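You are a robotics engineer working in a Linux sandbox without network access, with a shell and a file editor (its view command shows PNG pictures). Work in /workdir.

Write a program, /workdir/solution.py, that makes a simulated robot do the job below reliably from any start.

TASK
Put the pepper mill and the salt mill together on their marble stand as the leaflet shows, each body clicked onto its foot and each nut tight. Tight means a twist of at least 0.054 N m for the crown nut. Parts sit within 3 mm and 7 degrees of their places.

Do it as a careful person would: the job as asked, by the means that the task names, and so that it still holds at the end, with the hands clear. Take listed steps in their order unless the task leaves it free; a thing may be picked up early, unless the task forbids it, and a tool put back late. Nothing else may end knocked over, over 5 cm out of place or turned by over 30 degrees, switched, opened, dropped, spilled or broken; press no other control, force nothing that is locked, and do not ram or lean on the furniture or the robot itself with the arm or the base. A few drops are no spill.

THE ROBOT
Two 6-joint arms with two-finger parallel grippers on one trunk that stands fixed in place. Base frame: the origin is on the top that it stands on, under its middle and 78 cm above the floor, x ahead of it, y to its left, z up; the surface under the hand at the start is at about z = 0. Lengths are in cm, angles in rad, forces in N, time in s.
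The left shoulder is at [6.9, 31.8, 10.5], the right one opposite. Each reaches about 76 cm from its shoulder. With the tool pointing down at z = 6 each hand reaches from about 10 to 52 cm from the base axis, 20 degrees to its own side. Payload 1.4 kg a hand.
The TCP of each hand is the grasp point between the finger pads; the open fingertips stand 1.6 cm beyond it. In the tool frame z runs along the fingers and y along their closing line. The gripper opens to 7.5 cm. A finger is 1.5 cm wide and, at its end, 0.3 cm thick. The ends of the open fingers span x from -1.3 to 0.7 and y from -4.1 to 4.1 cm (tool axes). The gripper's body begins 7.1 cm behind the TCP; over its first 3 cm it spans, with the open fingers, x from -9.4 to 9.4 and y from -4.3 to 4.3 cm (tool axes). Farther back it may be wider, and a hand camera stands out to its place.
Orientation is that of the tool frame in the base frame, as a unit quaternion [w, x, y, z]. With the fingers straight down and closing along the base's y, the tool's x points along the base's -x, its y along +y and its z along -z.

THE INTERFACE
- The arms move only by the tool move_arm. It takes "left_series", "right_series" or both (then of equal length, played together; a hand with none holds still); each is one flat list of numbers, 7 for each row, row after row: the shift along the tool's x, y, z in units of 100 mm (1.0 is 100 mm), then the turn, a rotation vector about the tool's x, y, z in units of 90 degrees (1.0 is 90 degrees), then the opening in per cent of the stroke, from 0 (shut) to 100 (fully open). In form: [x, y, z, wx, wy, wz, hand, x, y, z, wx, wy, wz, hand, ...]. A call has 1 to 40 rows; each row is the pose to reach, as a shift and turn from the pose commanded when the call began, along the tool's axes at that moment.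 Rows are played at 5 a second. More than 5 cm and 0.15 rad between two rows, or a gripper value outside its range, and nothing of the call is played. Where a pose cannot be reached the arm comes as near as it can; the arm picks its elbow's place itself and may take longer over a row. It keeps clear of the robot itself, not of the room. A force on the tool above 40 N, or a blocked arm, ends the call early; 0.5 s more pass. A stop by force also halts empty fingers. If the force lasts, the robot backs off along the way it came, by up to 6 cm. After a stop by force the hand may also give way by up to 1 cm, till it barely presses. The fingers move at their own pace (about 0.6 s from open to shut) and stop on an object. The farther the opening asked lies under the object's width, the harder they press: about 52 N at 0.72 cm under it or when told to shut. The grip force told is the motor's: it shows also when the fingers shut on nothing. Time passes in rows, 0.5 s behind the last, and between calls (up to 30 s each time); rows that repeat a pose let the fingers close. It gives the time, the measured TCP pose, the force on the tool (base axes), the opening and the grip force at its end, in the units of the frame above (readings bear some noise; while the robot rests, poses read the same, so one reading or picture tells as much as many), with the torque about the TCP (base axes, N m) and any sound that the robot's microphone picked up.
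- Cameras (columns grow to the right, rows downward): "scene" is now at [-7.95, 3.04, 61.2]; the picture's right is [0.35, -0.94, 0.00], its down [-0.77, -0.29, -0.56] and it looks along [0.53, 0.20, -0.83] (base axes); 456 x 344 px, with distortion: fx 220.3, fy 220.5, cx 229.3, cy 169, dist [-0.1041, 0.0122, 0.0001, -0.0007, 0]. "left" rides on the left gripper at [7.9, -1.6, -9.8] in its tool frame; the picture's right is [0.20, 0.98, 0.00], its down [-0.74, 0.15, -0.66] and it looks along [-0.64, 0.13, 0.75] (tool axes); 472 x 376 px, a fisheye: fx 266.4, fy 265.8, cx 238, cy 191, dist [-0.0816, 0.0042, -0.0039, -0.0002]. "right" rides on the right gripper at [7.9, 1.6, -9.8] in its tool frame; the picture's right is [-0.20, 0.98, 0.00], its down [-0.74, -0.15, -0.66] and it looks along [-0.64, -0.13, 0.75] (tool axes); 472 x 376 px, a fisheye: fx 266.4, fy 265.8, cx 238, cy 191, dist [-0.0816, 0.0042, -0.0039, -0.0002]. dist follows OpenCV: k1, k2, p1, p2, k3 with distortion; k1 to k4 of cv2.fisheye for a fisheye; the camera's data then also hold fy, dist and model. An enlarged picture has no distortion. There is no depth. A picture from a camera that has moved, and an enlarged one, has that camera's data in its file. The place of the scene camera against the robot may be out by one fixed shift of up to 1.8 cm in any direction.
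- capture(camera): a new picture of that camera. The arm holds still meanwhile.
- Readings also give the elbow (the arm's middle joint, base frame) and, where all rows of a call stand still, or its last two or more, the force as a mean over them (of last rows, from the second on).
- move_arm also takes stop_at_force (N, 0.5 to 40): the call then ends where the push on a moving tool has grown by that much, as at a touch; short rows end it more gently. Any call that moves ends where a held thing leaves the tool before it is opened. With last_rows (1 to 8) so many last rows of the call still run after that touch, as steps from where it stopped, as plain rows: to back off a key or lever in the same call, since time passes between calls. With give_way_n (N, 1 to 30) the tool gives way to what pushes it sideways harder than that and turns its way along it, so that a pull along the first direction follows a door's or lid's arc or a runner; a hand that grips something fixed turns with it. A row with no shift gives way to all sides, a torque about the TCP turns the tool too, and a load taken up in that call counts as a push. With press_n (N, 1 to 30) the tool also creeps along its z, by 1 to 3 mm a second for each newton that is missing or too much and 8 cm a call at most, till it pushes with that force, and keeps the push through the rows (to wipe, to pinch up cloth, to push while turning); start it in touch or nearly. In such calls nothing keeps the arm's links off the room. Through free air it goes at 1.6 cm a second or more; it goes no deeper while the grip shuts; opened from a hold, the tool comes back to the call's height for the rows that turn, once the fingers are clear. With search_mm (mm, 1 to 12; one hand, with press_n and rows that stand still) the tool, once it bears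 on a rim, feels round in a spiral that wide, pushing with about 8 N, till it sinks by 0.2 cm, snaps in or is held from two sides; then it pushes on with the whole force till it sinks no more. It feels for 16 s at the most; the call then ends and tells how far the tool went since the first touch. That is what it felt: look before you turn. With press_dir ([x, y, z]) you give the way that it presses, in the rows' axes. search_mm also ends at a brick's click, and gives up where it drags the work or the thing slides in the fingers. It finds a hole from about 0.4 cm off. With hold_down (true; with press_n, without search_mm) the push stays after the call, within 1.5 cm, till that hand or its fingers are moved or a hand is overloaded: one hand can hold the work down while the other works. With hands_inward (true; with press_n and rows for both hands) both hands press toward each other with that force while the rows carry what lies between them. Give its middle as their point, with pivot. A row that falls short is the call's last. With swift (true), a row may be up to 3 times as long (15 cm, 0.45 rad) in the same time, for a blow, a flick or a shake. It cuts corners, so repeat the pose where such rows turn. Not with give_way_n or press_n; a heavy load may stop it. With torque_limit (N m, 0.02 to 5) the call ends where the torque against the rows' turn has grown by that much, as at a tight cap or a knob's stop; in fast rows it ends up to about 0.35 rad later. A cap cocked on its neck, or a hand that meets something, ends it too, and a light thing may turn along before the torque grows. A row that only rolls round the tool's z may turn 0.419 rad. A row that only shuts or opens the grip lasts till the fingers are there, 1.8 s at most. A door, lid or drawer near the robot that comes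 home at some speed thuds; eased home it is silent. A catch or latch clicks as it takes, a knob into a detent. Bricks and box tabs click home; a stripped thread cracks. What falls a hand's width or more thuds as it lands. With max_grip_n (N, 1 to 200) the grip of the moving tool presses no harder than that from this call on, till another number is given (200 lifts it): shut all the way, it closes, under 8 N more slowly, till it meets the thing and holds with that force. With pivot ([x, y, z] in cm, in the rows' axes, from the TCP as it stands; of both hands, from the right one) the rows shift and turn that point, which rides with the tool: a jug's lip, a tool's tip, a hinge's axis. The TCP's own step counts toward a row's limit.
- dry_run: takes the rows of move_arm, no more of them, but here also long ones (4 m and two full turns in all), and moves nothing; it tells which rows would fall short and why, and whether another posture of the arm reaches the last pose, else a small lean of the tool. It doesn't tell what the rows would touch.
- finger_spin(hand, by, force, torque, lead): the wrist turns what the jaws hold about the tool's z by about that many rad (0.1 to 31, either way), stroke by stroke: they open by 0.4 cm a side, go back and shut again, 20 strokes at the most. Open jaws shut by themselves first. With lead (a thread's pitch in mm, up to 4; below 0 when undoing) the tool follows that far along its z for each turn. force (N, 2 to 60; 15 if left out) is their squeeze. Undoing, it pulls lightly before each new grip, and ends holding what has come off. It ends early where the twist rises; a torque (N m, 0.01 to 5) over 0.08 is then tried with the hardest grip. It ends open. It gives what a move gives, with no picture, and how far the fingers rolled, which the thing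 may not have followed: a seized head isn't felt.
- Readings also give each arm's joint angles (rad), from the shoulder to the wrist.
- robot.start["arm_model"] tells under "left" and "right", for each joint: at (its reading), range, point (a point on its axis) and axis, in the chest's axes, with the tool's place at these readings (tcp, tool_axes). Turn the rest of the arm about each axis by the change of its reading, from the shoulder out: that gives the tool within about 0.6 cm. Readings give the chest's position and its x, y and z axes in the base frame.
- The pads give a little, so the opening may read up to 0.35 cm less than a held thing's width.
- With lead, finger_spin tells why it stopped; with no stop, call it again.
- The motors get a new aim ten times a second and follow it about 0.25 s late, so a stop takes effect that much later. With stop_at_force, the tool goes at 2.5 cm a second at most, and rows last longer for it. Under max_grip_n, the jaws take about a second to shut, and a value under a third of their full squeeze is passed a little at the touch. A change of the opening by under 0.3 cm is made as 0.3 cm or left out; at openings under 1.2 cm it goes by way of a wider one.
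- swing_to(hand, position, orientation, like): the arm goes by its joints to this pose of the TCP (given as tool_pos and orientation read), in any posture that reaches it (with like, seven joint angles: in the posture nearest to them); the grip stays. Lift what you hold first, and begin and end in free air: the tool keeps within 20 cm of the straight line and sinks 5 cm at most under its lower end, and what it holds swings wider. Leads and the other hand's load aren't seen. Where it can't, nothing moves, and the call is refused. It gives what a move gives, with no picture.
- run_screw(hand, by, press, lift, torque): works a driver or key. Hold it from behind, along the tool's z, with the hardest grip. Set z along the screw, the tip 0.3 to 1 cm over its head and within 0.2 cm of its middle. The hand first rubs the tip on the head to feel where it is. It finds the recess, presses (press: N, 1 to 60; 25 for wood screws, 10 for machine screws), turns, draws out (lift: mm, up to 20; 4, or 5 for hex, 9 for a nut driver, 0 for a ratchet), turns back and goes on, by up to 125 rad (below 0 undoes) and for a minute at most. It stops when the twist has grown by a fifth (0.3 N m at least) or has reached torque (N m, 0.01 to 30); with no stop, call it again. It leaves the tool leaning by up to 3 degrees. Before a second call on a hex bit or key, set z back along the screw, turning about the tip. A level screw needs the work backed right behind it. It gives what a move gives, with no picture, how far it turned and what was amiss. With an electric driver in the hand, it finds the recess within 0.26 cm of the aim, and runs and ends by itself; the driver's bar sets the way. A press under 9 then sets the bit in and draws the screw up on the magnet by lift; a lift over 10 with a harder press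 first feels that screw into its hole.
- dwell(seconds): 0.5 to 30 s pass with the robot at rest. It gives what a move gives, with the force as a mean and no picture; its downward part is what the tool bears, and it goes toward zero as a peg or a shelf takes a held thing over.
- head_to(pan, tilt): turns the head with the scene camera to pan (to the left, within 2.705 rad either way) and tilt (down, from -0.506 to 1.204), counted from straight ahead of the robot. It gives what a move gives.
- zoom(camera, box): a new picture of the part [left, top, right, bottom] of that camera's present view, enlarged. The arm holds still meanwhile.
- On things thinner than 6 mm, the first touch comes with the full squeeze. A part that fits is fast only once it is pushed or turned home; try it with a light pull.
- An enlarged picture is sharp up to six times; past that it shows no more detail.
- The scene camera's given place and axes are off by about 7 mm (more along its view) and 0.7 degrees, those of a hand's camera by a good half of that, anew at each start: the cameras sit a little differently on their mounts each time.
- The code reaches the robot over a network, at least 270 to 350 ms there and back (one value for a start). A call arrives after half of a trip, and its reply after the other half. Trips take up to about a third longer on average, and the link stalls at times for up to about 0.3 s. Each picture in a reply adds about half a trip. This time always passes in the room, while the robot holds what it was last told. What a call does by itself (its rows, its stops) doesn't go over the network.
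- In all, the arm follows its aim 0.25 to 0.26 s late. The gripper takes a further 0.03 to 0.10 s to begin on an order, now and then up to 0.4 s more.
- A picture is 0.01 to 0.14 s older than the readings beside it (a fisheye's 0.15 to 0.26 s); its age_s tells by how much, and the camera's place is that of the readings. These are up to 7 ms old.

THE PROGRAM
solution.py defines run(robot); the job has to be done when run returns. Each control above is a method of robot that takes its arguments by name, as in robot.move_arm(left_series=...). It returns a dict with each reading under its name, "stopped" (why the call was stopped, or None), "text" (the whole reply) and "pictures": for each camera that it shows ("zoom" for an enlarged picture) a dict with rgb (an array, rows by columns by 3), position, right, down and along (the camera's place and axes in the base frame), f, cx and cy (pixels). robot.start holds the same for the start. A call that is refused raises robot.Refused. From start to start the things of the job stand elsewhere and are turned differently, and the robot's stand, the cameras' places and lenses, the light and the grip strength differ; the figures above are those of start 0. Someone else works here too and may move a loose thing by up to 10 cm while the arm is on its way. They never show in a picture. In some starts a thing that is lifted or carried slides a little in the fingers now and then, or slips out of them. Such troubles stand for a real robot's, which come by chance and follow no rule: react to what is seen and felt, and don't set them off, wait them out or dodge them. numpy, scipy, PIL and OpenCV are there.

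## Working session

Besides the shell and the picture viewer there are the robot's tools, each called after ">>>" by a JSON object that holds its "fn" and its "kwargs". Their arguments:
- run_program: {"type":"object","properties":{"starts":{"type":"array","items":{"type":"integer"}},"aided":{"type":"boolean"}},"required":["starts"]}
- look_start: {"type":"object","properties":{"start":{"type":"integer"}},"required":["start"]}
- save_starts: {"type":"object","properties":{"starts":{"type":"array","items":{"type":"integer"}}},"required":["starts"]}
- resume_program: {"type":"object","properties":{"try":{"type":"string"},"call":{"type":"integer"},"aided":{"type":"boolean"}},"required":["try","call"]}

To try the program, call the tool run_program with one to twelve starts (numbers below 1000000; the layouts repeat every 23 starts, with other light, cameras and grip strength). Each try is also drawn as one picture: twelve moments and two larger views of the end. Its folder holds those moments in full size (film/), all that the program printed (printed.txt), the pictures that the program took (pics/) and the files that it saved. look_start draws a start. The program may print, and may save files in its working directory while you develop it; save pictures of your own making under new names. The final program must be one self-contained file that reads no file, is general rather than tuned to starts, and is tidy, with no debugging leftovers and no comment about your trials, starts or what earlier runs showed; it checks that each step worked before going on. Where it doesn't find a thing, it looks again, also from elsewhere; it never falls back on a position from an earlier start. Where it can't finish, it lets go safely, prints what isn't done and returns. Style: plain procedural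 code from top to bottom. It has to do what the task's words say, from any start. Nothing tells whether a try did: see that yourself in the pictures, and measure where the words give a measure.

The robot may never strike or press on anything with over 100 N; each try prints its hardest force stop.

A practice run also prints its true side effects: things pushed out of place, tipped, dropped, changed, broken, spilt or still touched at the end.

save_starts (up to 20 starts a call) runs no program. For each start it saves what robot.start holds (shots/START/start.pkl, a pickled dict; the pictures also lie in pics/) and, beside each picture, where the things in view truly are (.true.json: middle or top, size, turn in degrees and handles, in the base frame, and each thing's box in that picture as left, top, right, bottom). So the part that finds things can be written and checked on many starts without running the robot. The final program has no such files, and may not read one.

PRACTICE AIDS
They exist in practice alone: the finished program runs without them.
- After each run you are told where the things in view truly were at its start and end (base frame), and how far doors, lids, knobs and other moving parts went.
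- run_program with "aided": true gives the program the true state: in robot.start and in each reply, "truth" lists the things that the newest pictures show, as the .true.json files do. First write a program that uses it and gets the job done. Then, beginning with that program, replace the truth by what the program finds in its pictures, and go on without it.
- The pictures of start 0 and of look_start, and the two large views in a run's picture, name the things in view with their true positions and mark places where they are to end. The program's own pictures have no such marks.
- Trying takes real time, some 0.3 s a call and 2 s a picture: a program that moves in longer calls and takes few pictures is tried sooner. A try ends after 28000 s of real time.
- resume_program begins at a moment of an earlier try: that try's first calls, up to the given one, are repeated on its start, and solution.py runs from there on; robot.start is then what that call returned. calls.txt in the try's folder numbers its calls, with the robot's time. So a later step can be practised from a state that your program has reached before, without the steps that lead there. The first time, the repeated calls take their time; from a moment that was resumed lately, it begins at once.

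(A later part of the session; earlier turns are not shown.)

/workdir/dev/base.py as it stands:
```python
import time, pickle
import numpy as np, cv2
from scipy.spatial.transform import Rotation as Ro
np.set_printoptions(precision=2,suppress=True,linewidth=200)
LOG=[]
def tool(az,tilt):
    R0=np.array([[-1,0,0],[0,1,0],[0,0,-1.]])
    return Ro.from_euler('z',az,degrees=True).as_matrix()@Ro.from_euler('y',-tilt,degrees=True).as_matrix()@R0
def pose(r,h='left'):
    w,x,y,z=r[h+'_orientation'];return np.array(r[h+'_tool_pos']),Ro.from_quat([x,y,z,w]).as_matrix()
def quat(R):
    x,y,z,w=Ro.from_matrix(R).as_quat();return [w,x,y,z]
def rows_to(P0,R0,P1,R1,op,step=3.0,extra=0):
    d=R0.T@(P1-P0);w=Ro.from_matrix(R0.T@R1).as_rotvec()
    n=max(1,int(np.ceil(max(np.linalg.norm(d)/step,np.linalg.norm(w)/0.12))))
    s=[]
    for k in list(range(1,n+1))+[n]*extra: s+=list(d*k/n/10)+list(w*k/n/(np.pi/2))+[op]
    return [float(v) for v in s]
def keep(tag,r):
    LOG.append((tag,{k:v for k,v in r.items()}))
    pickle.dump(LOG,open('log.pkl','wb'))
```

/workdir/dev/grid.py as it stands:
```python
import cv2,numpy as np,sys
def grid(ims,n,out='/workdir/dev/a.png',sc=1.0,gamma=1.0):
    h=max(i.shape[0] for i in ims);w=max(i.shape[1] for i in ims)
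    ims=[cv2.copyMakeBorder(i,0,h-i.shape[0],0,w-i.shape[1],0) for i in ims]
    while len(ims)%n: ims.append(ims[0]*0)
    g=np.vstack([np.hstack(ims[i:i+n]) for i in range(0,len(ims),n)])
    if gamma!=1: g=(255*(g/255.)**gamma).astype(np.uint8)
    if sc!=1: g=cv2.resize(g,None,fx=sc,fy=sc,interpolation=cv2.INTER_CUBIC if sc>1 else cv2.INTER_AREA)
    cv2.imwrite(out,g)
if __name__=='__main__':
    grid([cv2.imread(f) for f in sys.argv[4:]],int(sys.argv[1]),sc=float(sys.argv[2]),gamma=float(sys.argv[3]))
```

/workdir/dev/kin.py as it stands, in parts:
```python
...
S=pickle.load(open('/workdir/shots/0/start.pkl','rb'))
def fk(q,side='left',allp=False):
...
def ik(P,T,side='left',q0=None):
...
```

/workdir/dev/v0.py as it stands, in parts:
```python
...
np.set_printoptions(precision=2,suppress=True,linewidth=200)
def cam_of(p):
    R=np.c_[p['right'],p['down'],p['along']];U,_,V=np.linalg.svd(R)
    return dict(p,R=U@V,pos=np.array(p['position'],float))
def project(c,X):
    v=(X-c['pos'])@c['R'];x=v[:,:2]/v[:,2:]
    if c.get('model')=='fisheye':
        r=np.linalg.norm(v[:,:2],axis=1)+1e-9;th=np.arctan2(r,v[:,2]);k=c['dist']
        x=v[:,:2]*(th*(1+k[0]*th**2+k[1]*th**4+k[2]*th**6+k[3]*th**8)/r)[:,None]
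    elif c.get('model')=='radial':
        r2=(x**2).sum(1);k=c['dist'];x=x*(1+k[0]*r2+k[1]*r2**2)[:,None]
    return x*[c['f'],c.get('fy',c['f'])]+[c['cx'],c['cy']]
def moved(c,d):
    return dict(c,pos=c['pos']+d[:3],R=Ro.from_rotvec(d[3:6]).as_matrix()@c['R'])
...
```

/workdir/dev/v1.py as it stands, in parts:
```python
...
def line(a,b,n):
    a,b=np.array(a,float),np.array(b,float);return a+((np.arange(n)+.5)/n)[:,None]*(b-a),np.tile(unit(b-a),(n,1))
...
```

View /workdir/dev/a.png

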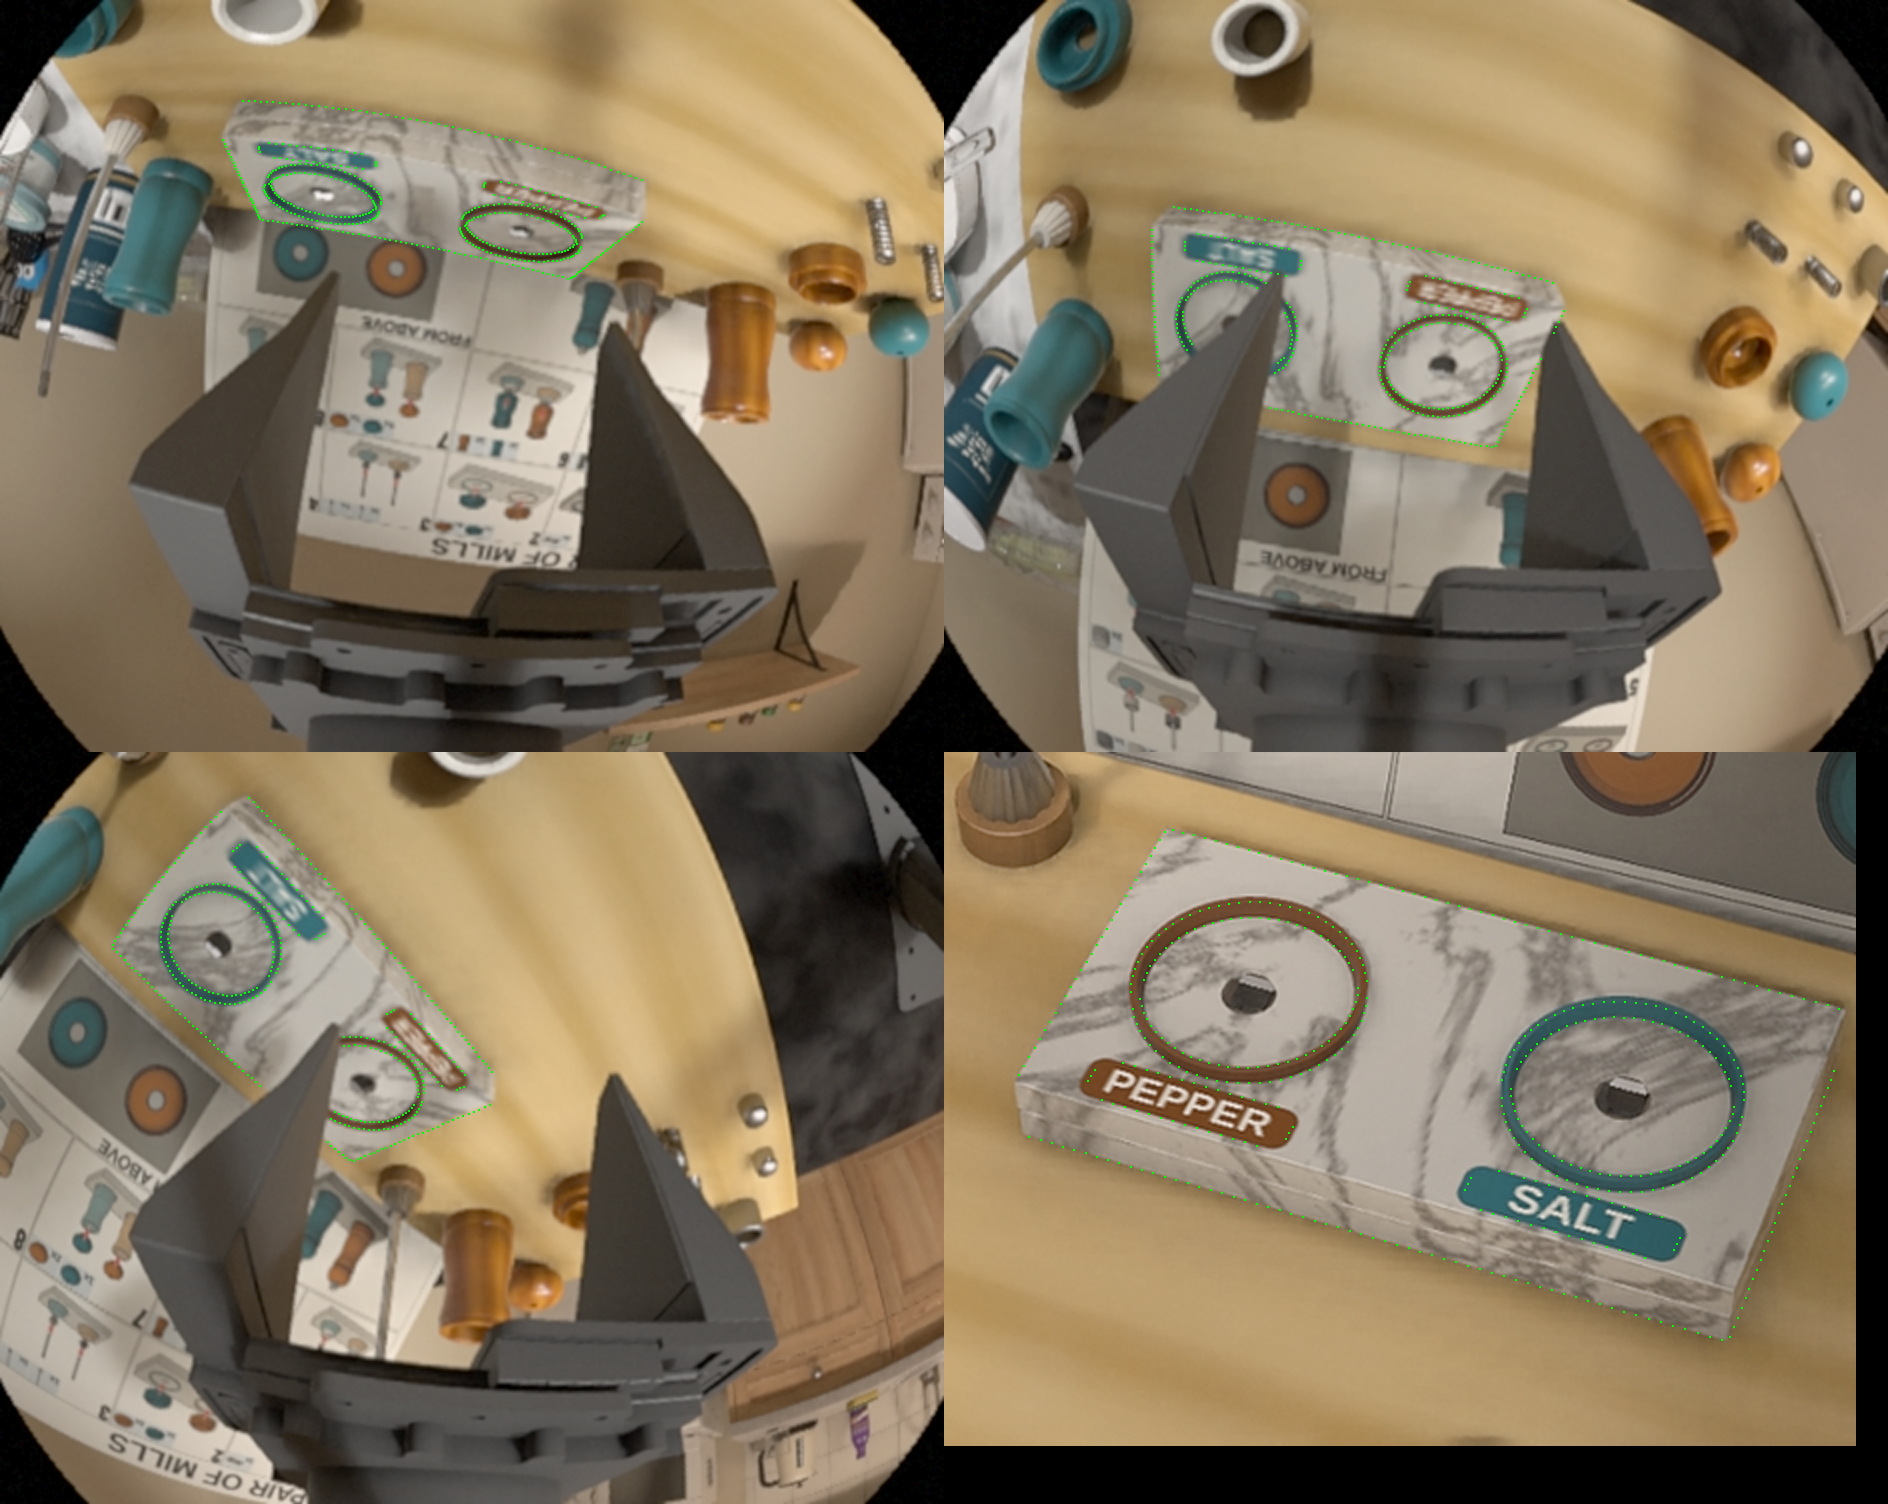

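```bash
cd /workdir/dev; cat > kfit.py <<'E'
from kin import *
import pickle,sys
np.set_printoptions(precision=2,suppress=True,linewidth=200)
D=pickle.load(open(sys.argv[1] if len(sys.argv)>1 else 'cal8.pkl','rb'))
def pose(r,h='left'):
    w,x,y,z=r[h+'_orientation'];return np.array(r[h+'_tool_pos']),Ro.from_quat([x,y,z,w]).as_matrix()
m=S['arm_model']['left']
def frames(q):
    R=np.eye(3);t=np.zeros(3);pts=[];ax=[]
    for i in (0,1,3,4,5,6):
        a=np.array(m['axis'][i]);p=np.array(m['point'][i]);pts.append(R@p+t+[0,0,10.5]);ax.append(R@a)
        Q=Ro.from_rotvec(a/np.linalg.norm(a)*(q[i]-m['at'][i])).as_matrix();t=R@(p-Q@p)+t;R=R@Q
    return np.array(pts),np.array(ax),R@np.array(m['tcp'])+t+[0,0,10.5]
def torques(q):
    p,a,tcp=frames(q)
    com=[((p[1]+p[2])/2,1.47,1),((p[2]+p[3])/2,0.98,2),((p[3]+p[4])/2,0.47,3),(p[5],0.4,4),(p[5]+a[5]*np.sign(a[5]@(tcp-p[5]))*4,0.7,5)]
    return np.array([sum(a[j]@np.cross((c-p[j])/100,[0,0,-9.81*w]) for c,w,k in com if k>=j) for j in range(6)])
print('fk vs reading',np.max([abs(fk(np.array(d[4]['left_joint angles']))[0]-pose(d[4])[0]).max() for d in D]))
rows=[]
for k,(cp,cR,c0p,c0R,r) in enumerate(D):
    q=np.array(r['left_joint angles']);rows.append((q,frames(q),torques(q),cp,cR,c0p,c0R,pose(r)))
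def res(x,mode):
    out=[]
    for q,(p,a,tcp),tau,cp,cR,c0p,c0R,(P,R) in rows:
        dq=x[:6].copy()
        if 's' in mode: dq+=x[12:18]*tau
        if 'b' in mode: dq+=x[18:24]*np.sign(tau)*(abs(tau)>0.02)
        pos=c0p+R@x[6:9];Rc=Ro.from_rotvec(R@x[9:12]).as_matrix()@c0R
        for j in range(5,-1,-1):
            Q=Ro.from_rotvec(a[j]*dq[j]).as_matrix();pos=p[j]+Q@(pos-p[j]);Rc=Q@Rc
        if 'w' in mode:
            Q=Ro.from_rotvec(x[27:30]).as_matrix();pos=Q@(pos-p[0])+p[0]+x[24:27];Rc=Q@Rc
        # error at a point 20 cm ahead of the camera, and rotation
        out.append(np.r_[(pos+20*Rc[:,2])-(cp+20*cR[:,2]),np.degrees(R.T@Ro.from_matrix(Rc@cR.T).as_rotvec())*0.3])
    return np.array(out)
for mode in ('','s','w','sw','sbw'):
    sg=np.r_[[.05]*6,[.3]*3,[.007]*3,[.01]*6,[.01]*6,[.3]*3,[.01]*3]
    s=least_squares(lambda x:np.r_[res(x,mode).ravel()/0.07,x/sg],np.zeros(30));x=s.x;e=res(x,mode)
    print(mode,'rms',e.std(0)/[1,1,1,.3,.3,.3],'dq',np.degrees(x[:6]),'cam',x[6:9],np.degrees(x[9:12]),'sag',np.degrees(x[12:18]),'bl',np.degrees(x[18:24]),'w',x[24:27],np.degrees(x[27:30]))
    if mode=='sw': print(np.c_[e/[1,1,1,.3,.3,.3],[r[2] for r in rows]])
E
python3 kfit.py
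```

```text
fk vs reading 0.048957130311777064
 rms [0.16 0.12 0.14 0.24 0.27 0.25] dq [-0.66 -0.29  0.03  1.04 -0.56  1.52] cam [ 0.12  0.01 -0.52] [-0.02 -0.19 -0.05] sag [0. 0. 0. 0. 0. 0.] bl [0. 0. 0. 0. 0. 0.] w [0. 0. 0.] [0. 0. 0.]
s rms [0.08 0.11 0.1  0.21 0.26 0.26] dq [-0.38 -0.43 -4.27  1.48 -0.53  1.74] cam [ 0.17  0.11 -0.07] [-0.12 -0.32 -0.1 ] sag [0.   0.08 0.58 0.95 0.67 0.  ] bl [0. 0. 0. 0. 0. 0.] w [0. 0. 0.] [0. 0. 0.]
w rms [0.07 0.08 0.1  0.2  0.31 0.26] dq [-0.57 -0.31 -0.84  1.99 -0.99  1.85] cam [ 0.02  0.15 -0.85] [ 0.2  -0.04 -0.08] sag [-0. -0.  0.  0.  0.  0.] bl [ 0. -0. -0.  0.  0.  0.] w [ 0.32  0.19 -0.73] [ 0.72 -0.37  0.02]
sw rms [0.06 0.08 0.07 0.18 0.29 0.26] dq [-0.46 -0.32 -3.89  1.96 -0.89  1.87] cam [ 0.1   0.18 -0.38] [ 0.13 -0.1  -0.11] sag [ 0.    0.06  0.49  0.59  0.5  -0.  ] bl [-0.  0. -0. -0. -0. -0.] w [ 0.27  0.13 -0.42] [ 0.54 -0.51  0.02]
[[ 0.11  0.04 -0.25  0.24 -0.73  0.63  0.    1.07  5.17  0.88  0.05  0.  ]
 [-0.03 -0.    0.04 -0.07 -0.07 -0.03  0.    2.99  5.56  0.79 -0.11 -0.  ]
 [ 0.01  0.01  0.04  0.16  0.18 -0.01  0.    2.67  5.65  0.92  0.14 -0.  ]
 [-0.06 -0.04 -0.04 -0.05  0.12 -0.04  0.    3.01  5.6   0.85 -0.1  -0.  ]
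 [-0.01 -0.09  0.07  0.04 -0.12 -0.29  0.    3.69  5.23  0.43 -0.34 -0.  ]
 [-0.01  0.09 -0.   -0.01  0.08 -0.09  0.    3.15  5.54  0.81 -0.12  0.  ]
 [ 0.07  0.05 -0.02 -0.01 -0.06  0.31  0.    1.51  6.17  1.09 -0.16  0.  ]
 [-0.04  0.06 -0.05 -0.04 -0.05 -0.13  0.    3.76  5.72  0.63 -0.08  0.  ]
 [-0.08  0.03  0.04  0.13  0.44 -0.18  0.    6.76  5.2   0.11 -0.01 -0.  ]
 [ 0.03 -0.04  0.02 -0.27 -0.21 -0.04  0.    3.89  5.67  0.59 -0.06 -0.  ]
 [ 0.02 -0.09  0.02  0.25  0.12  0.24  0.    5.1   5.44  0.35  0.04  0.  ]
 [ 0.03  0.05  0.05 -0.11 -0.24 -0.45  0.    4.99  5.34  0.25 -0.09  0.  ]
 [-0.06 -0.12  0.01  0.35  0.15  0.04  0.    4.26  5.49  0.68 -0.1   0.  ]
 [-0.07 -0.03  0.04 -0.   -0.02 -0.02  0.    2.28  5.52  0.75 -0.02 -0.  ]
 [ 0.01 -0.03 -0.   -0.39 -0.24  0.42  0.    2.07  5.44  0.67  0.14 -0.  ]
 [-0.08 -0.07  0.06 -0.25  0.2  -0.13  0.    2.17  5.53  0.75 -0.   -0.  ]
 [ 0.15  0.22 -0.02 -0.07  0.65 -0.32  0.    3.56  5.31  1.01 -0.04  0.  ]
 [-0.02 -0.04  0.02  0.02 -0.21  0.1   0.    2.14  5.64  0.6  -0.05 -0.  ]]
sbw rms [0.06 0.07 0.07 0.17 0.3  0.25] dq [-0.48 -0.41 -3.45  1.9  -0.89  1.87] cam [ 0.08  0.18 -0.35] [ 0.12 -0.26 -0.1 ] sag [0.   0.08 0.47 0.68 0.19 0.  ] bl [-0.   -0.02 -0.14  0.08  0.18  0.  ] w [ 0.34  0.11 -0.37] [ 0.51 -0.61  0.02]
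```

```bash
cd /workdir/dev
python3 - <<'E'
from kin import *
np.set_printoptions(precision=3,suppress=True,linewidth=200)
L=pickle.load(open('/workdir/runs/006_start8/log.pkl','rb'));pq=None
for t,r in L:
    if 'cmd' in r:
        q=np.array(r['left_joint angles']);qc,e=ik(*r['cmd'],q0=q)
        if pq is not None: print(np.delete(qc-pq,2).round(2),np.delete(q-qc,2),r['left_wrist_force'])
        pq=qc
E
```

```text
[ 0.69  0.21 -0.03 -0.15  0.25  0.45] [-0.002 -0.007  0.025  0.015 -0.011 -0.011] [-1.5, 2.0, -2.1]
[-0.18 -0.07  0.07 -0.07 -0.46 -0.75] [ 0.011  0.008 -0.013  0.004  0.024  0.023] [1.6, -0.8, 2.3]
[ 0.18  0.07 -0.07  0.07  0.46  0.75] [-0.012 -0.009  0.022 -0.018 -0.018 -0.027] [-1.2, 1.6, -3.2]
[ 0.16  0.13 -0.11  0.25  0.38  0.84] [-0.007 -0.011  0.023 -0.019 -0.019 -0.024] [-0.7, 0.9, -2.3]
[-0.16 -0.13  0.11 -0.25 -0.38 -0.84] [ 0.007  0.016 -0.017  0.021  0.015  0.024] [1.0, -2.3, 1.9]
[ 0.09 -0.29  0.59 -0.54  0.14  0.01] [-0.007  0.013 -0.015  0.031 -0.015  0.01 ] [2.5, 0.0, 2.0]
[-0.14  0.37 -0.37  0.39 -0.22 -0.03] [ 0.005 -0.014  0.025 -0.022  0.012  0.017] [-3.3, 0.7, -1.8]
[-0.09  0.42 -0.41  0.32 -0.12 -0.07] [ 0.009 -0.015  0.028 -0.024  0.017  0.022] [-3.9, -1.0, -1.8]
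[ 0.09 -0.42  0.41 -0.32  0.12  0.07] [-0.012  0.007 -0.01   0.019 -0.019 -0.018] [2.1, 0.7, 1.7]
[-0.01  0.19 -0.18  0.16 -0.19 -0.77] [-0.004 -0.01   0.02  -0.013  0.013  0.018] [-3.2, 1.2, -2.8]
[-0.07 -0.    0.    0.07  0.23  1.49] [ 0.005 -0.007  0.018 -0.019 -0.012 -0.021] [-0.8, 0.6, -1.6]
[ 0.52 -0.13 -0.18 -0.    0.03 -0.65] [-0.007  0.017  0.018 -0.011 -0.008  0.02 ] [1.0, -0.3, -0.9]
[-0.39 -0.24  0.25 -0.05 -0.16 -0.36] [ 0.011  0.008 -0.012  0.016  0.018  0.026] [0.6, -2.3, 2.2]
[-0.67 -0.   -0.01  0.09 -0.27 -0.62] [ 0.008 -0.007  0.014 -0.02   0.02   0.03 ] [-0.8, -1.2, -1.8]
[ 0.67  0.    0.01 -0.09  0.27  0.62] [-0.006 -0.006  0.006  0.013 -0.013 -0.021] [-1.0, 1.7, -0.8]
[-0.07  0.21 -0.43  0.05  0.07  0.08] [ 0.005 -0.014  0.023 -0.021 -0.016 -0.022] [-2.0, 0.1, -3.7]
[ 0.12 -0.25  0.68 -0.16  0.01  0.13] [-0.01   0.014 -0.018  0.021 -0.011 -0.019] [1.2, 0.2, 1.6]
[-0.1  -0.06 -0.44 -0.    0.17 -0.02] [ 0.01   0.003  0.023  0.015 -0.01   0.001] [0.6, -1.8, -1.9]
[-0.  0.  0.  0. -0. -0.] [ 0.01   0.003  0.023  0.013 -0.01   0.001] [-0.6, -0.8, -2.0]
[ 0.  0. -0.  0.  0.  0.] [ 0.008  0.003  0.021  0.013 -0.004  0.003] [0.1, -0.5, -1.9]
[-0. -0.  0. -0.  0. -0.] [ 0.008  0.003  0.019  0.013 -0.004  0.001] [0.0, -0.2, -1.5]
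[ 0.25 -0.57  0.76 -0.92  0.34 -0.22] [-0.014  0.001 -0.018  0.037 -0.021  0.021] [1.3, 1.3, 1.8]
[ 0.  0.  0. -0.  0. -0.] [-0.009  0.001 -0.015  0.018 -0.011  0.01 ] [0.9, 0.3, 2.7]
[-1.11  0.44 -0.2   0.16 -2.13 -0.39] [-0.012 -0.064  0.132 -0.376  0.021  0.321] [-0.6, -0.4, -1.0]
```

```bash
cd /workdir/dev; python3 - <<'E'
import io,contextlib
with contextlib.redirect_stdout(io.StringIO()):
    from kin import *
    src=open('kfit.py').read().split("print('fk vs")[0];exec(src)
np.set_printoptions(precision=3,suppress=True,linewidth=200)
L=pickle.load(open('/workdir/runs/006_start8/log.pkl','rb'));A=[];B=[]
for t,r in L[:-3]:
    if 'cmd' in r:
        q=np.array(r['left_joint angles']);qc,e=ik(*r['cmd'],q0=q)
        if e>1e-3: continue
        p,a,tcp=frames(q);F=np.array(r['left_wrist_force']);T=np.array(r['left_wrist_torque'])
        tau=np.array([a[j]@(np.cross((tcp-p[j])/100,F)+T) for j in range(6)])
        A.append(np.delete(q-qc,2));B.append(tau)
A=np.array(A);B=np.array(B)
for j in range(6):
    k=np.polyfit(A[:,j],B[:,j],1);print(j,k,np.std(B[:,j]-np.polyval(k,A[:,j])))
E
```

```text
0 [21.633  0.017] 0.14022036159052964
1 [-20.088   0.137] 0.27712445817847287
2 [46.802 -0.135] 0.282862153298732
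3 [-17.32    0.171] 0.36261705007862954
4 [-5.582 -0.05 ] 0.13986886589740946
5 [ 3.446 -0.011] 0.048177631546012956
```

```bash
cd /workdir; cat > dev/t_fric.py <<'E'
import types
A=types.SimpleNamespace()
JOINTS=[0,1,3,4,5,6]
def rot(w): return cv2.Rodrigues(np.asarray(w,float))[0]
def rotvec(R): return Ro.from_matrix(R).as_rotvec()
def chain(q):
    R=np.eye(3);t=A.chest.copy();pts=[];axes=[]
    for p,a,d in zip(A.point,A.axis,q-A.at):
        pts.append(R@p+t);axes.append(R@a);Q=rot(a*d);t=R@(p-Q@p)+t;R=R@Q
    return R@A.tcp+t,R@A.axes,np.array(pts),np.array(axes)
def jac(P,pts,axes): return np.vstack([np.cross(axes,P-pts).T,axes.T])
def ik(P,R,q):
    q=q.copy()
    for _ in range(20):
        p,r,pts,axes=chain(q);e=np.r_[P-p,rotvec(R@r.T)]
        if abs(e).max()<1e-5: break
        d=np.linalg.solve(jac(p,pts,axes),e);q+=d*min(1,0.4/abs(d).max())
    return q
def read(r):
    q=np.array(r['left_joint angles'])[JOINTS];p,R,pts,axes=chain(q);J=jac(p,pts,axes)[:3]
    A.q=q+J.T@np.linalg.solve(J@J.T+100*np.eye(3),np.array(r['left_tool_pos'])-p);A.r=r
def play(cs,op=100,**kw):
    P0,R0=chain(A.c)[:2];s=[]
    for c in cs:
        P,R=chain(c)[:2];s+=list(R0.T@(P-P0)/10)+list(rotvec(R0.T@R)/(np.pi/2))+[op]
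    r=A.robot.move_arm(left_series=[float(v) for v in s],**kw);A.c=cs[-1].copy();read(r);return r
D=np.array([.008,.012,.019,.019,.016,.022]);BI=np.array([0,0,.004,0,0,0])
def go(P,R,op=100,step=3):
    P=np.array(P,float);P0,R0=chain(A.q)[:2];w=rotvec(R@R0.T);n=int(np.ceil(1.5*max(np.linalg.norm(P-P0)/step,np.linalg.norm(w)/0.1)))+1
    q=A.q;cs=[];sg=np.clip((A.c-A.q+BI)/D,-1,1)
    for k in range(1,n+1):
        u=k/n;u=u*u*(3-2*u);q1=ik(P0+u*(P-P0),rot(w*u)@R0,q);sg=np.clip(sg+(q1-q)/0.001,-1,1);q=q1;cs.append(q+D*sg-BI)
    play(cs,op);return q
def setup(robot):
    m=robot.start['arm_model']['left'];A.robot=robot;A.chest=np.array([0,0,10.5])
    A.point=np.array(m['point'])[JOINTS];a=np.array(m['axis'])[JOINTS];A.axis=a/np.linalg.norm(a,axis=1)[:,None];A.at=np.array(m['at'])[JOINTS];A.tcp=np.array(m['tcp']);U,_,V=np.linalg.svd(np.array(m['tool_axes']).T);A.axes=U@V
    read(robot.start)
def swing(P,R):
    r=A.robot.swing_to(hand='left',position=[float(v) for v in P],orientation=quat(R));read(r);A.c=ik(np.array(P),R,A.q);return r
E
cat dev/base.py dev/t_fric.py > solution.py; cat >> solution.py <<'E'
def run(robot):
    setup(robot);rng=np.random.default_rng(0);out=[]
    P,R=chain(A.q)[:2];swing(P+[0,0,8],tool(60,20))
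    go([26,40,24],tool(20,25))
    for base,R in (([36,30,21],tool(0,25)),([33,30,11],tool(0,15))):
        go(base,R);print('arrive',chain(A.q)[0]-base)
        for mode in 'ABC':
            E=[]
            for k in range(10):
                P=np.array(base)+rng.normal(0,0.15,3);q0=A.q.copy();c0=A.c.copy();qd=ik(P,R,q0);sg=np.sign(qd-q0)*(abs(qd-q0)>0.0007)
                if mode=='A': cs=[qd+D*sg-BI]*2
                if mode=='B': cs=[qd+D*sg-BI]*3+[qd-BI]
                if mode=='C': cs=[qd-BI+D*a*np.array([1,1,-1,1,1,1]) for a in (1.8,-1.6,1.45,-1.3,1.15,-1,0.8,0)]
                play(cs);E.append(chain(A.q)[0]-P);q1=A.q.copy();q2=None
                if k%5==0: read(robot.dwell(seconds=2));q2=A.q.copy();print('  creep',chain(q2)[0]-chain(q1)[0])
                out.append((mode,q0,c0,qd,cs,q1,q2))
            print(mode,'err mean',np.mean(E,0),'std',np.std(E,0))
    pickle.dump(out,open('fric.pkl','wb'))
    t=A.r['time_s'];P,R=chain(A.q)[:2];swing(P,R);print('resync',A.r['time_s']-t,chain(A.q)[0]-P)
E
```

```text
(no output)
```

>>> {"fn": "run_program", "kwargs": {"starts": [0,3]}}

```text
start 0: the program ran to its end; ended at 157 s after 77 calls; force stops 0; side effects: none; picture: runs/007_start0/film.png
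truly, at the start (base frame, cm): pepper mill foot middle [35.0, 51.2, 4.6], turned -90.0 degrees; silver cone shaft middle [44.5, 43.9, 10.6], turned -91.0 degrees; silver burr ring middle [26.0, 59.7, 4.9], turned -90.0 degrees; mill spring middle [28.5, 53.7, 5.0], turned -90.0 degrees; pepper mill head middle [43.5, 59.4, 5.3], turned -90.0 degrees; salt mill foot middle [26.5, 15.7, 4.6], turned -90.0 degrees; white cone shaft middle [35.7, 15.0, 10.6], turned -90.0 degrees; white burr ring middle [26.5, 24.7, 4.9], turned -90.0 degrees; mill spring middle [28.5, 48.2, 5.0], turned -90.0 degrees; salt mill head middle [35.0, 59.4, 5.3], turned -90.0 degrees; pepper mill body middle [43.5, 51.2, 7.7], turned -90.0 degrees; crown nut middle [23.3, 53.7, 4.4], turned -90.0 degrees; salt mill body middle [43.5, 15.0, 7.7], turned -90.0 degrees; crown nut middle [23.3, 48.2, 4.4], turned -90.0 degrees; potato piece middle [40.7, -33.4, 3.4], turned -87.0 degrees; potato piece middle [45.7, -33.1, 3.7], turned -82.0 degrees
truly, at the end (base frame, cm): pepper mill foot middle [35.0, 51.2, 4.6], turned -90.0 degrees; silver cone shaft middle [44.5, 43.9, 10.6], turned -91.0 degrees; silver burr ring middle [26.0, 59.7, 4.9], turned -90.0 degrees; mill spring middle [28.5, 53.7, 5.0], turned -90.0 degrees; pepper mill head middle [43.5, 59.4, 5.3], turned -90.0 degrees; salt mill foot middle [26.5, 15.7, 4.6], turned -90.0 degrees; white cone shaft middle [35.7, 15.0, 10.6], turned -90.0 degrees; white burr ring middle [26.5, 24.7, 4.9], turned -90.0 degrees; mill spring middle [28.5, 48.2, 5.0], turned -90.0 degrees; salt mill head middle [35.0, 59.4, 5.3], turned -90.0 degrees; pepper mill body middle [43.5, 51.2, 7.7], turned -90.0 degrees; crown nut middle [23.3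, 53.7, 4.4], turned -90.0 degrees; salt mill body middle [43.5, 15.0, 7.7], turned -90.0 degrees; crown nut middle [23.3, 48.2, 4.4], turned -90.0 degrees; marble mill stand middle [39.5, 30.2, 4.8], turned -90.0 degrees; potato piece middle [40.7, -33.4, 3.4], turned -87.0 degrees
arrive [0.02 0.16 0.02]
  creep [-0.   -0.02  0.03]
  creep [-0.01 -0.    0.02]
A err mean [ 0.04  0.03 -0.  ] std [0.09 0.07 0.11]
  creep [-0.  0.  0.]
  creep [0.01 0.   0.  ]
B err mean [ 0.02  0.01 -0.03] std [0.1  0.07 0.11]
  creep [ 0.01 -0.02  0.02]
  creep [ 0.   -0.    0.01]
C err mean [ 0.02 -0.01  0.  ] std [0.14 0.08 0.11]
arrive [ 0.1  -0.04  0.1 ]
  creep [-0.01  0.02 -0.02]
  creep [-0.11  0.05 -0.03]
A err mean [ 0.04 -0.03  0.01] std [0.15 0.1  0.12]
  creep [0. 0. 0.]
  creep [0.01 0.   0.01]
B err mean [ 0.08 -0.02  0.03] std [0.13 0.07 0.12]
  creep [0. 0. 0.]
  creep [0.   0.   0.01]
C err mean [ 0.11 -0.04  0.08] std [0.13 0.06 0.16]
resync 1.0999999999999943 [ 0.    0.03 -0.  ]

start 3: the program ran to its end; ended at 158 s after 77 calls; force stops 0; side effects: none; picture: runs/007_start3/film.png
truly, at the start (base frame, cm): pepper mill foot middle [35.0, 51.2, 4.6], turned -90.0 degrees; silver cone shaft middle [44.5, 43.8, 10.6], turned -90.0 degrees; silver burr ring middle [26.0, 59.7, 4.9], turned -90.0 degrees; mill spring middle [28.5, 53.7, 5.0], turned -90.0 degrees; pepper mill head middle [43.5, 59.4, 5.3], turned -90.0 degrees; salt mill foot middle [26.5, 15.7, 4.6], turned -90.0 degrees; white cone shaft middle [35.7, 15.0, 10.6], turned -90.0 degrees; white burr ring middle [26.5, 24.7, 4.9], turned -90.0 degrees; mill spring middle [28.5, 48.2, 5.0], turned -90.0 degrees; salt mill head middle [35.0, 59.4, 5.3], turned -90.0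 degrees; pepper mill body middle [43.5, 51.2, 7.7], turned -90.0 degrees; crown nut middle [23.3, 53.7, 4.4], turned -90.0 degrees; salt mill body middle [43.5, 15.0, 7.7], turned -90.0 degrees; crown nut middle [23.3, 48.2, 4.4], turned -90.0 degrees; potato piece middle [40.7, -33.4, 3.4], turned -87.0 degrees; potato piece middle [45.7, -33.1, 3.7], turned -82.0 degrees
truly, at the end (base frame, cm): pepper mill foot middle [35.0, 51.2, 4.6], turned -90.0 degrees; silver cone shaft middle [44.5, 43.8, 10.6], turned -90.0 degrees; silver burr ring middle [26.0, 59.7, 4.9], turned -90.0 degrees; mill spring middle [28.5, 53.7, 5.0], turned -90.0 degrees; pepper mill head middle [43.5, 59.4, 5.3], turned -90.0 degrees; salt mill foot middle [26.5, 15.7, 4.6], turned -90.0 degrees; white cone shaft middle [35.7, 15.0, 10.6], turned -90.0 degrees; white burr ring middle [26.5, 24.7, 4.9], turned -90.0 degrees; mill spring middle [28.5, 48.2, 5.0], turned -90.0 degrees; salt mill head middle [35.0, 59.4, 5.3], turned -90.0 degrees; pepper mill body middle [43.5, 51.2, 7.7], turned -90.0 degrees; crown nut middle [23.3, 53.7, 4.4], turned -90.0 degrees; salt mill body middle [43.5, 15.0, 7.7], turned -90.0 degrees; crown nut middle [23.3, 48.2, 4.4], turned -90.0 degrees; marble mill stand middle [39.5, 30.2, 4.8], turned -90.0 degrees; potato piece middle [40.7, -33.4, 3.4], turned -87.0 degrees
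arrive [ 0.23 -0.13 -0.11]
  creep [0.01 0.02 0.04]
  creep [-0.   -0.01  0.03]
A err mean [ 0.04 -0.05 -0.11] std [0.07 0.05 0.09]
  creep [-0.  0.  0.]
  creep [0.01 0.   0.01]
B err mean [ 0.12 -0.    0.02] std [0.12 0.06 0.11]
  creep [-0.   -0.01  0.01]
  creep [ 0.   -0.    0.01]
C err mean [ 0.06 -0.02 -0.05] std [0.14 0.04 0.09]
arrive [-0.09  0.01 -0.07]
  creep [0.01 0.02 0.01]
  creep [-0.05  0.01 -0.01]
A err mean [-0.02 -0.04 -0.02] std [0.07 0.06 0.08]
  creep [ 0.01 -0.    0.01]
  creep [0.01 0.   0.01]
B err mean [ 0.02 -0.03  0.01] std [0.1  0.04 0.11]
  creep [0.01 0.01 0.  ]
  creep [-0.    0.01 -0.01]
C err mean [ 0.06 -0.01  0.06] std [0.09 0.06 0.14]
resync 1.200000000000017 [0.   0.04 0.01]
```

```bash
cd /workdir; tail -n 30 runs/00[78]*/printed.txt; ls -la --time-style=full-iso runs/00[78]*/printed.txt
```

```text
==> runs/007_start0/printed.txt <==
arrive [0.02 0.16 0.02]
  creep [-0.   -0.02  0.03]
  creep [-0.01 -0.    0.02]
A err mean [ 0.04  0.03 -0.  ] std [0.09 0.07 0.11]
  creep [-0.  0.  0.]
  creep [0.01 0.   0.  ]
B err mean [ 0.02  0.01 -0.03] std [0.1  0.07 0.11]
  creep [ 0.01 -0.02  0.02]
  creep [ 0.   -0.    0.01]
C err mean [ 0.02 -0.01  0.  ] std [0.14 0.08 0.11]
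arrive [ 0.1  -0.04  0.1 ]
  creep [-0.01  0.02 -0.02]
  creep [-0.11  0.05 -0.03]
A err mean [ 0.04 -0.03  0.01] std [0.15 0.1  0.12]
  creep [0. 0. 0.]
  creep [0.01 0.   0.01]
B err mean [ 0.08 -0.02  0.03] std [0.13 0.07 0.12]
  creep [0. 0. 0.]
  creep [0.   0.   0.01]
C err mean [ 0.11 -0.04  0.08] std [0.13 0.06 0.16]
resync 1.0999999999999943 [ 0.    0.03 -0.  ]

==> runs/007_start3/printed.txt <==
arrive [ 0.23 -0.13 -0.11]
  creep [0.01 0.02 0.04]
  creep [-0.   -0.01  0.03]
A err mean [ 0.04 -0.05 -0.11] std [0.07 0.05 0.09]
  creep [-0.  0.  0.]
  creep [0.01 0.   0.01]
B err mean [ 0.12 -0.    0.02] std [0.12 0.06 0.11]
  creep [-0.   -0.01  0.01]
  creep [ 0.   -0.    0.01]
C err mean [ 0.06 -0.02 -0.05] std [0.14 0.04 0.09]
arrive [-0.09  0.01 -0.07]
  creep [0.01 0.02 0.01]
  creep [-0.05  0.01 -0.01]
A err mean [-0.02 -0.04 -0.02] std [0.07 0.06 0.08]
  creep [ 0.01 -0.    0.01]
  creep [0.01 0.   0.01]
B err mean [ 0.02 -0.03  0.01] std [0.1  0.04 0.11]
  creep [0.01 0.01 0.  ]
  creep [-0.    0.01 -0.01]
C err mean [ 0.06 -0.01  0.06] std [0.09 0.06 0.14]
resync 1.200000000000017 [0.   0.04 0.01]
-rw-r--r-- 1 agent agent 712 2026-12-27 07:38:25.247669362 +0000 runs/007_start0/printed.txt
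-rw-r--r-- 1 agent agent 723 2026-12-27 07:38:29.155669186 +0000 runs/007_start3/printed.txt
```

```bash
cd /workdir; python3 - <<'E'
import pickle,numpy as np,cv2
W=300;img=np.full((4*W,6*W,3),255,np.uint8)
for row,(f,modes) in enumerate((('runs/007_start0','A'),('runs/007_start0','B'),('runs/007_start3','A'),('runs/007_start3','B'))):
    o=pickle.load(open(f+'/fric.pkl','rb'))
    for j in range(6):
        ox,oy=j*W+W//2,row*W+W//2
        cv2.line(img,(ox-145,oy),(ox+145,oy),(200,200,200));cv2.line(img,(ox,oy-145),(ox,oy+145),(200,200,200))
        for k in range(-4,5): cv2.line(img,(ox+k*35,oy-3),(ox+k*35,oy+3),(0,0,0));cv2.line(img,(ox-3,oy+k*35),(ox+3,oy+k*35),(0,0,0))
        for i,(m,q0,c0,qd,cs,q1,q2) in enumerate(o):
            if m in modes: cv2.circle(img,(int(ox+3500*(cs[0][j]-q0[j])),int(oy-7000*(q1[j]-q0[j]))),3,(0,0,255) if i<30 else (255,0,0),-1)
cv2.imwrite('dev/a.png',img)
E
```

```text
(no output)
```

View /workdir/dev/a.png

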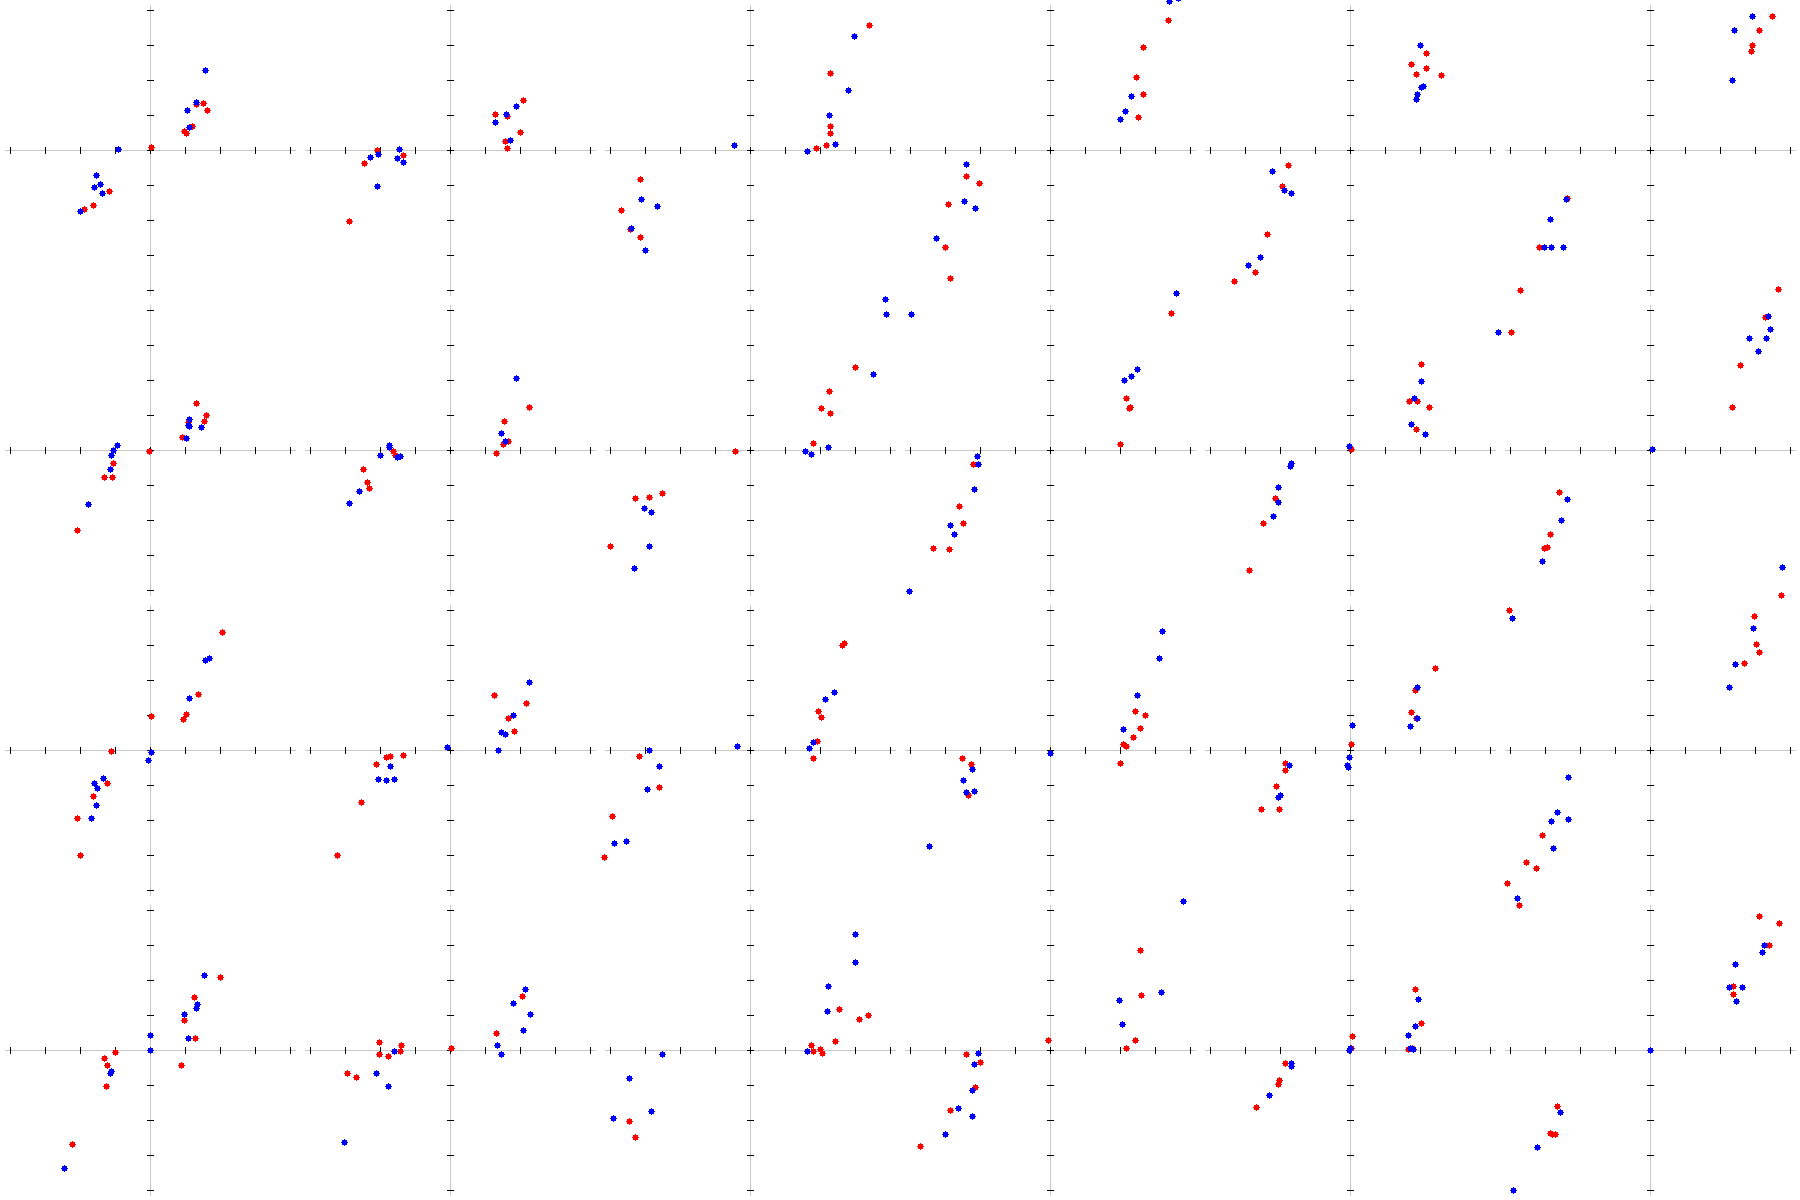

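```bash
cd /workdir
cat dev/base.py dev/t_fric.py > solution.py; python3 - <<'E' >> solution.py
s=open('/workdir/dev/v0.py').read();print(s[s.index('def cam_of'):s.index('def moved')])
E
cat >> solution.py <<'E'
def run(robot):
    setup(robot);c0=cam_of(robot.start['pictures']['left']);P0,R0=chain(A.q)[:2]
    mp=R0.T@(c0['pos']-P0);mR=R0.T@c0['R']
    def look(name,X,size):
        P,R=chain(A.q)[:2];c=dict(c0,pos=P+R@mp,R=R@mR);X=np.array(X,float);u,v=project(c,X[None])[0];h=size/np.linalg.norm(X-c['pos'])*266
        r=robot.zoom(camera='left',box=[int(max(0,u-h*1.25)),int(max(0,v-h)),int(min(472,u+h*1.25)),int(min(376,v+h))]);r['read']=A.r;keep(name,r)
    swing(P0+[0,0,8],tool(60,20))
    go([22,51,13],tool(45,30));look('nut',[23.3,53.7,4.4],2.2);look('spring',[28.5,53.7,5],2.6);look('sring',[26,59.7,4.9],3)
    go([25,45,9],tool(35,40));look('nut',[23.3,48.2,4.4],2.0);look('spring',[28.5,48.2,5],2.6);look('pfoot',[35,51.2,4.6],4)
    go([25,45,15],tool(35,30))
    go([32,55,13],tool(35,30));look('shead',[35,59.4,5.3],4);look('pfoot',[35,51.2,4.6],4)
    go([35,46,15],tool(30,35));look('pbody',[43.5,51.2,7.7],6)
    go([39,41,17],tool(20,35));look('stip',[44.5,43.8,16.5],2.2);look('scone',[44.5,43.8,6],3)
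    go([30,30,18],tool(0,25))
    go([29,17,12],tool(-30,0));look('sfoot',[26.5,15.7,4.6],4);look('wring',[26.5,24.7,4.9],3)
    go([31,17,11],tool(-25,40));look('wcone',[35.7,15,6],3)
    go([30,17,19],tool(-25,40));look('wtip',[35.7,15,16.5],2.2)
    go([37,24,18],tool(-45,25));look('sbody',[43.5,15,7.7],6)
    go([38,30,14],tool(0,0));look('seat',[39.5,35,5.6],4)
E
```

```text
(no output)
```

>>> {"fn": "run_program", "kwargs": {"starts": [3]}}

```text
start 3: the program ran to its end; ended at 43 s after 30 calls; force stops 0; side effects: none; picture: runs/008_start3/film.png
truly, at the start (base frame, cm): pepper mill foot middle [35.0, 51.2, 4.6], turned -90.0 degrees; silver cone shaft middle [44.5, 43.8, 10.6], turned -90.0 degrees; silver burr ring middle [26.0, 59.7, 4.9], turned -90.0 degrees; mill spring middle [28.5, 53.7, 5.0], turned -90.0 degrees; pepper mill head middle [43.5, 59.4, 5.3], turned -90.0 degrees; salt mill foot middle [26.5, 15.7, 4.6], turned -90.0 degrees; white cone shaft middle [35.7, 15.0, 10.6], turned -90.0 degrees; white burr ring middle [26.5, 24.7, 4.9], turned -90.0 degrees; mill spring middle [28.5, 48.2, 5.0], turned -90.0 degrees; salt mill head middle [35.0, 59.4, 5.3], turned -90.0 degrees; pepper mill body middle [43.5, 51.2, 7.7], turned -90.0 degrees; crown nut middle [23.3, 53.7, 4.4], turned -90.0 degrees; salt mill body middle [43.5, 15.0, 7.7], turned -90.0 degrees; crown nut middle [23.3, 48.2, 4.4], turned -90.0 degrees; potato piece middle [40.7, -33.4, 3.4], turned -87.0 degrees; potato piece middle [45.7, -33.1, 3.7], turned -82.0 degrees
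truly, at the end (base frame, cm): pepper mill foot middle [35.0, 51.2, 4.6], turned -90.0 degrees; silver cone shaft middle [44.5, 43.8, 10.6], turned -90.0 degrees; silver burr ring middle [26.0, 59.7, 4.9], turned -90.0 degrees; mill spring middle [28.5, 53.7, 5.0], turned -90.0 degrees; pepper mill head middle [43.5, 59.4, 5.3], turned -90.0 degrees; salt mill foot middle [26.5, 15.7, 4.6], turned -90.0 degrees; white cone shaft middle [35.7, 15.0, 10.6], turned -90.0 degrees; white burr ring middle [26.5, 24.7, 4.9], turned -90.0 degrees; mill spring middle [28.5, 48.2, 5.0], turned -90.0 degrees; salt mill head middle [35.0, 59.4, 5.3], turned -90.0 degrees; pepper mill body middle [43.5, 51.2, 7.7], turned -90.0 degrees; crown nut middle [23.3, 53.7, 4.4], turned -90.0 degrees; salt mill body middle [43.5, 15.0, 7.7], turned -90.0 degrees; crown nut middle [23.3, 48.2, 4.4], turned -90.0 degrees; marble mill stand middle [39.5, 30.2, 4.8], turned -90.0 degrees; potato piece middle [40.7, -33.4, 3.4], turned -87.0 degrees
```

```bash
cd /workdir; python3 dev/grid.py 4 1 0.7 runs/008_start3/pics/*zoom.png
```

```text
(no output)
```

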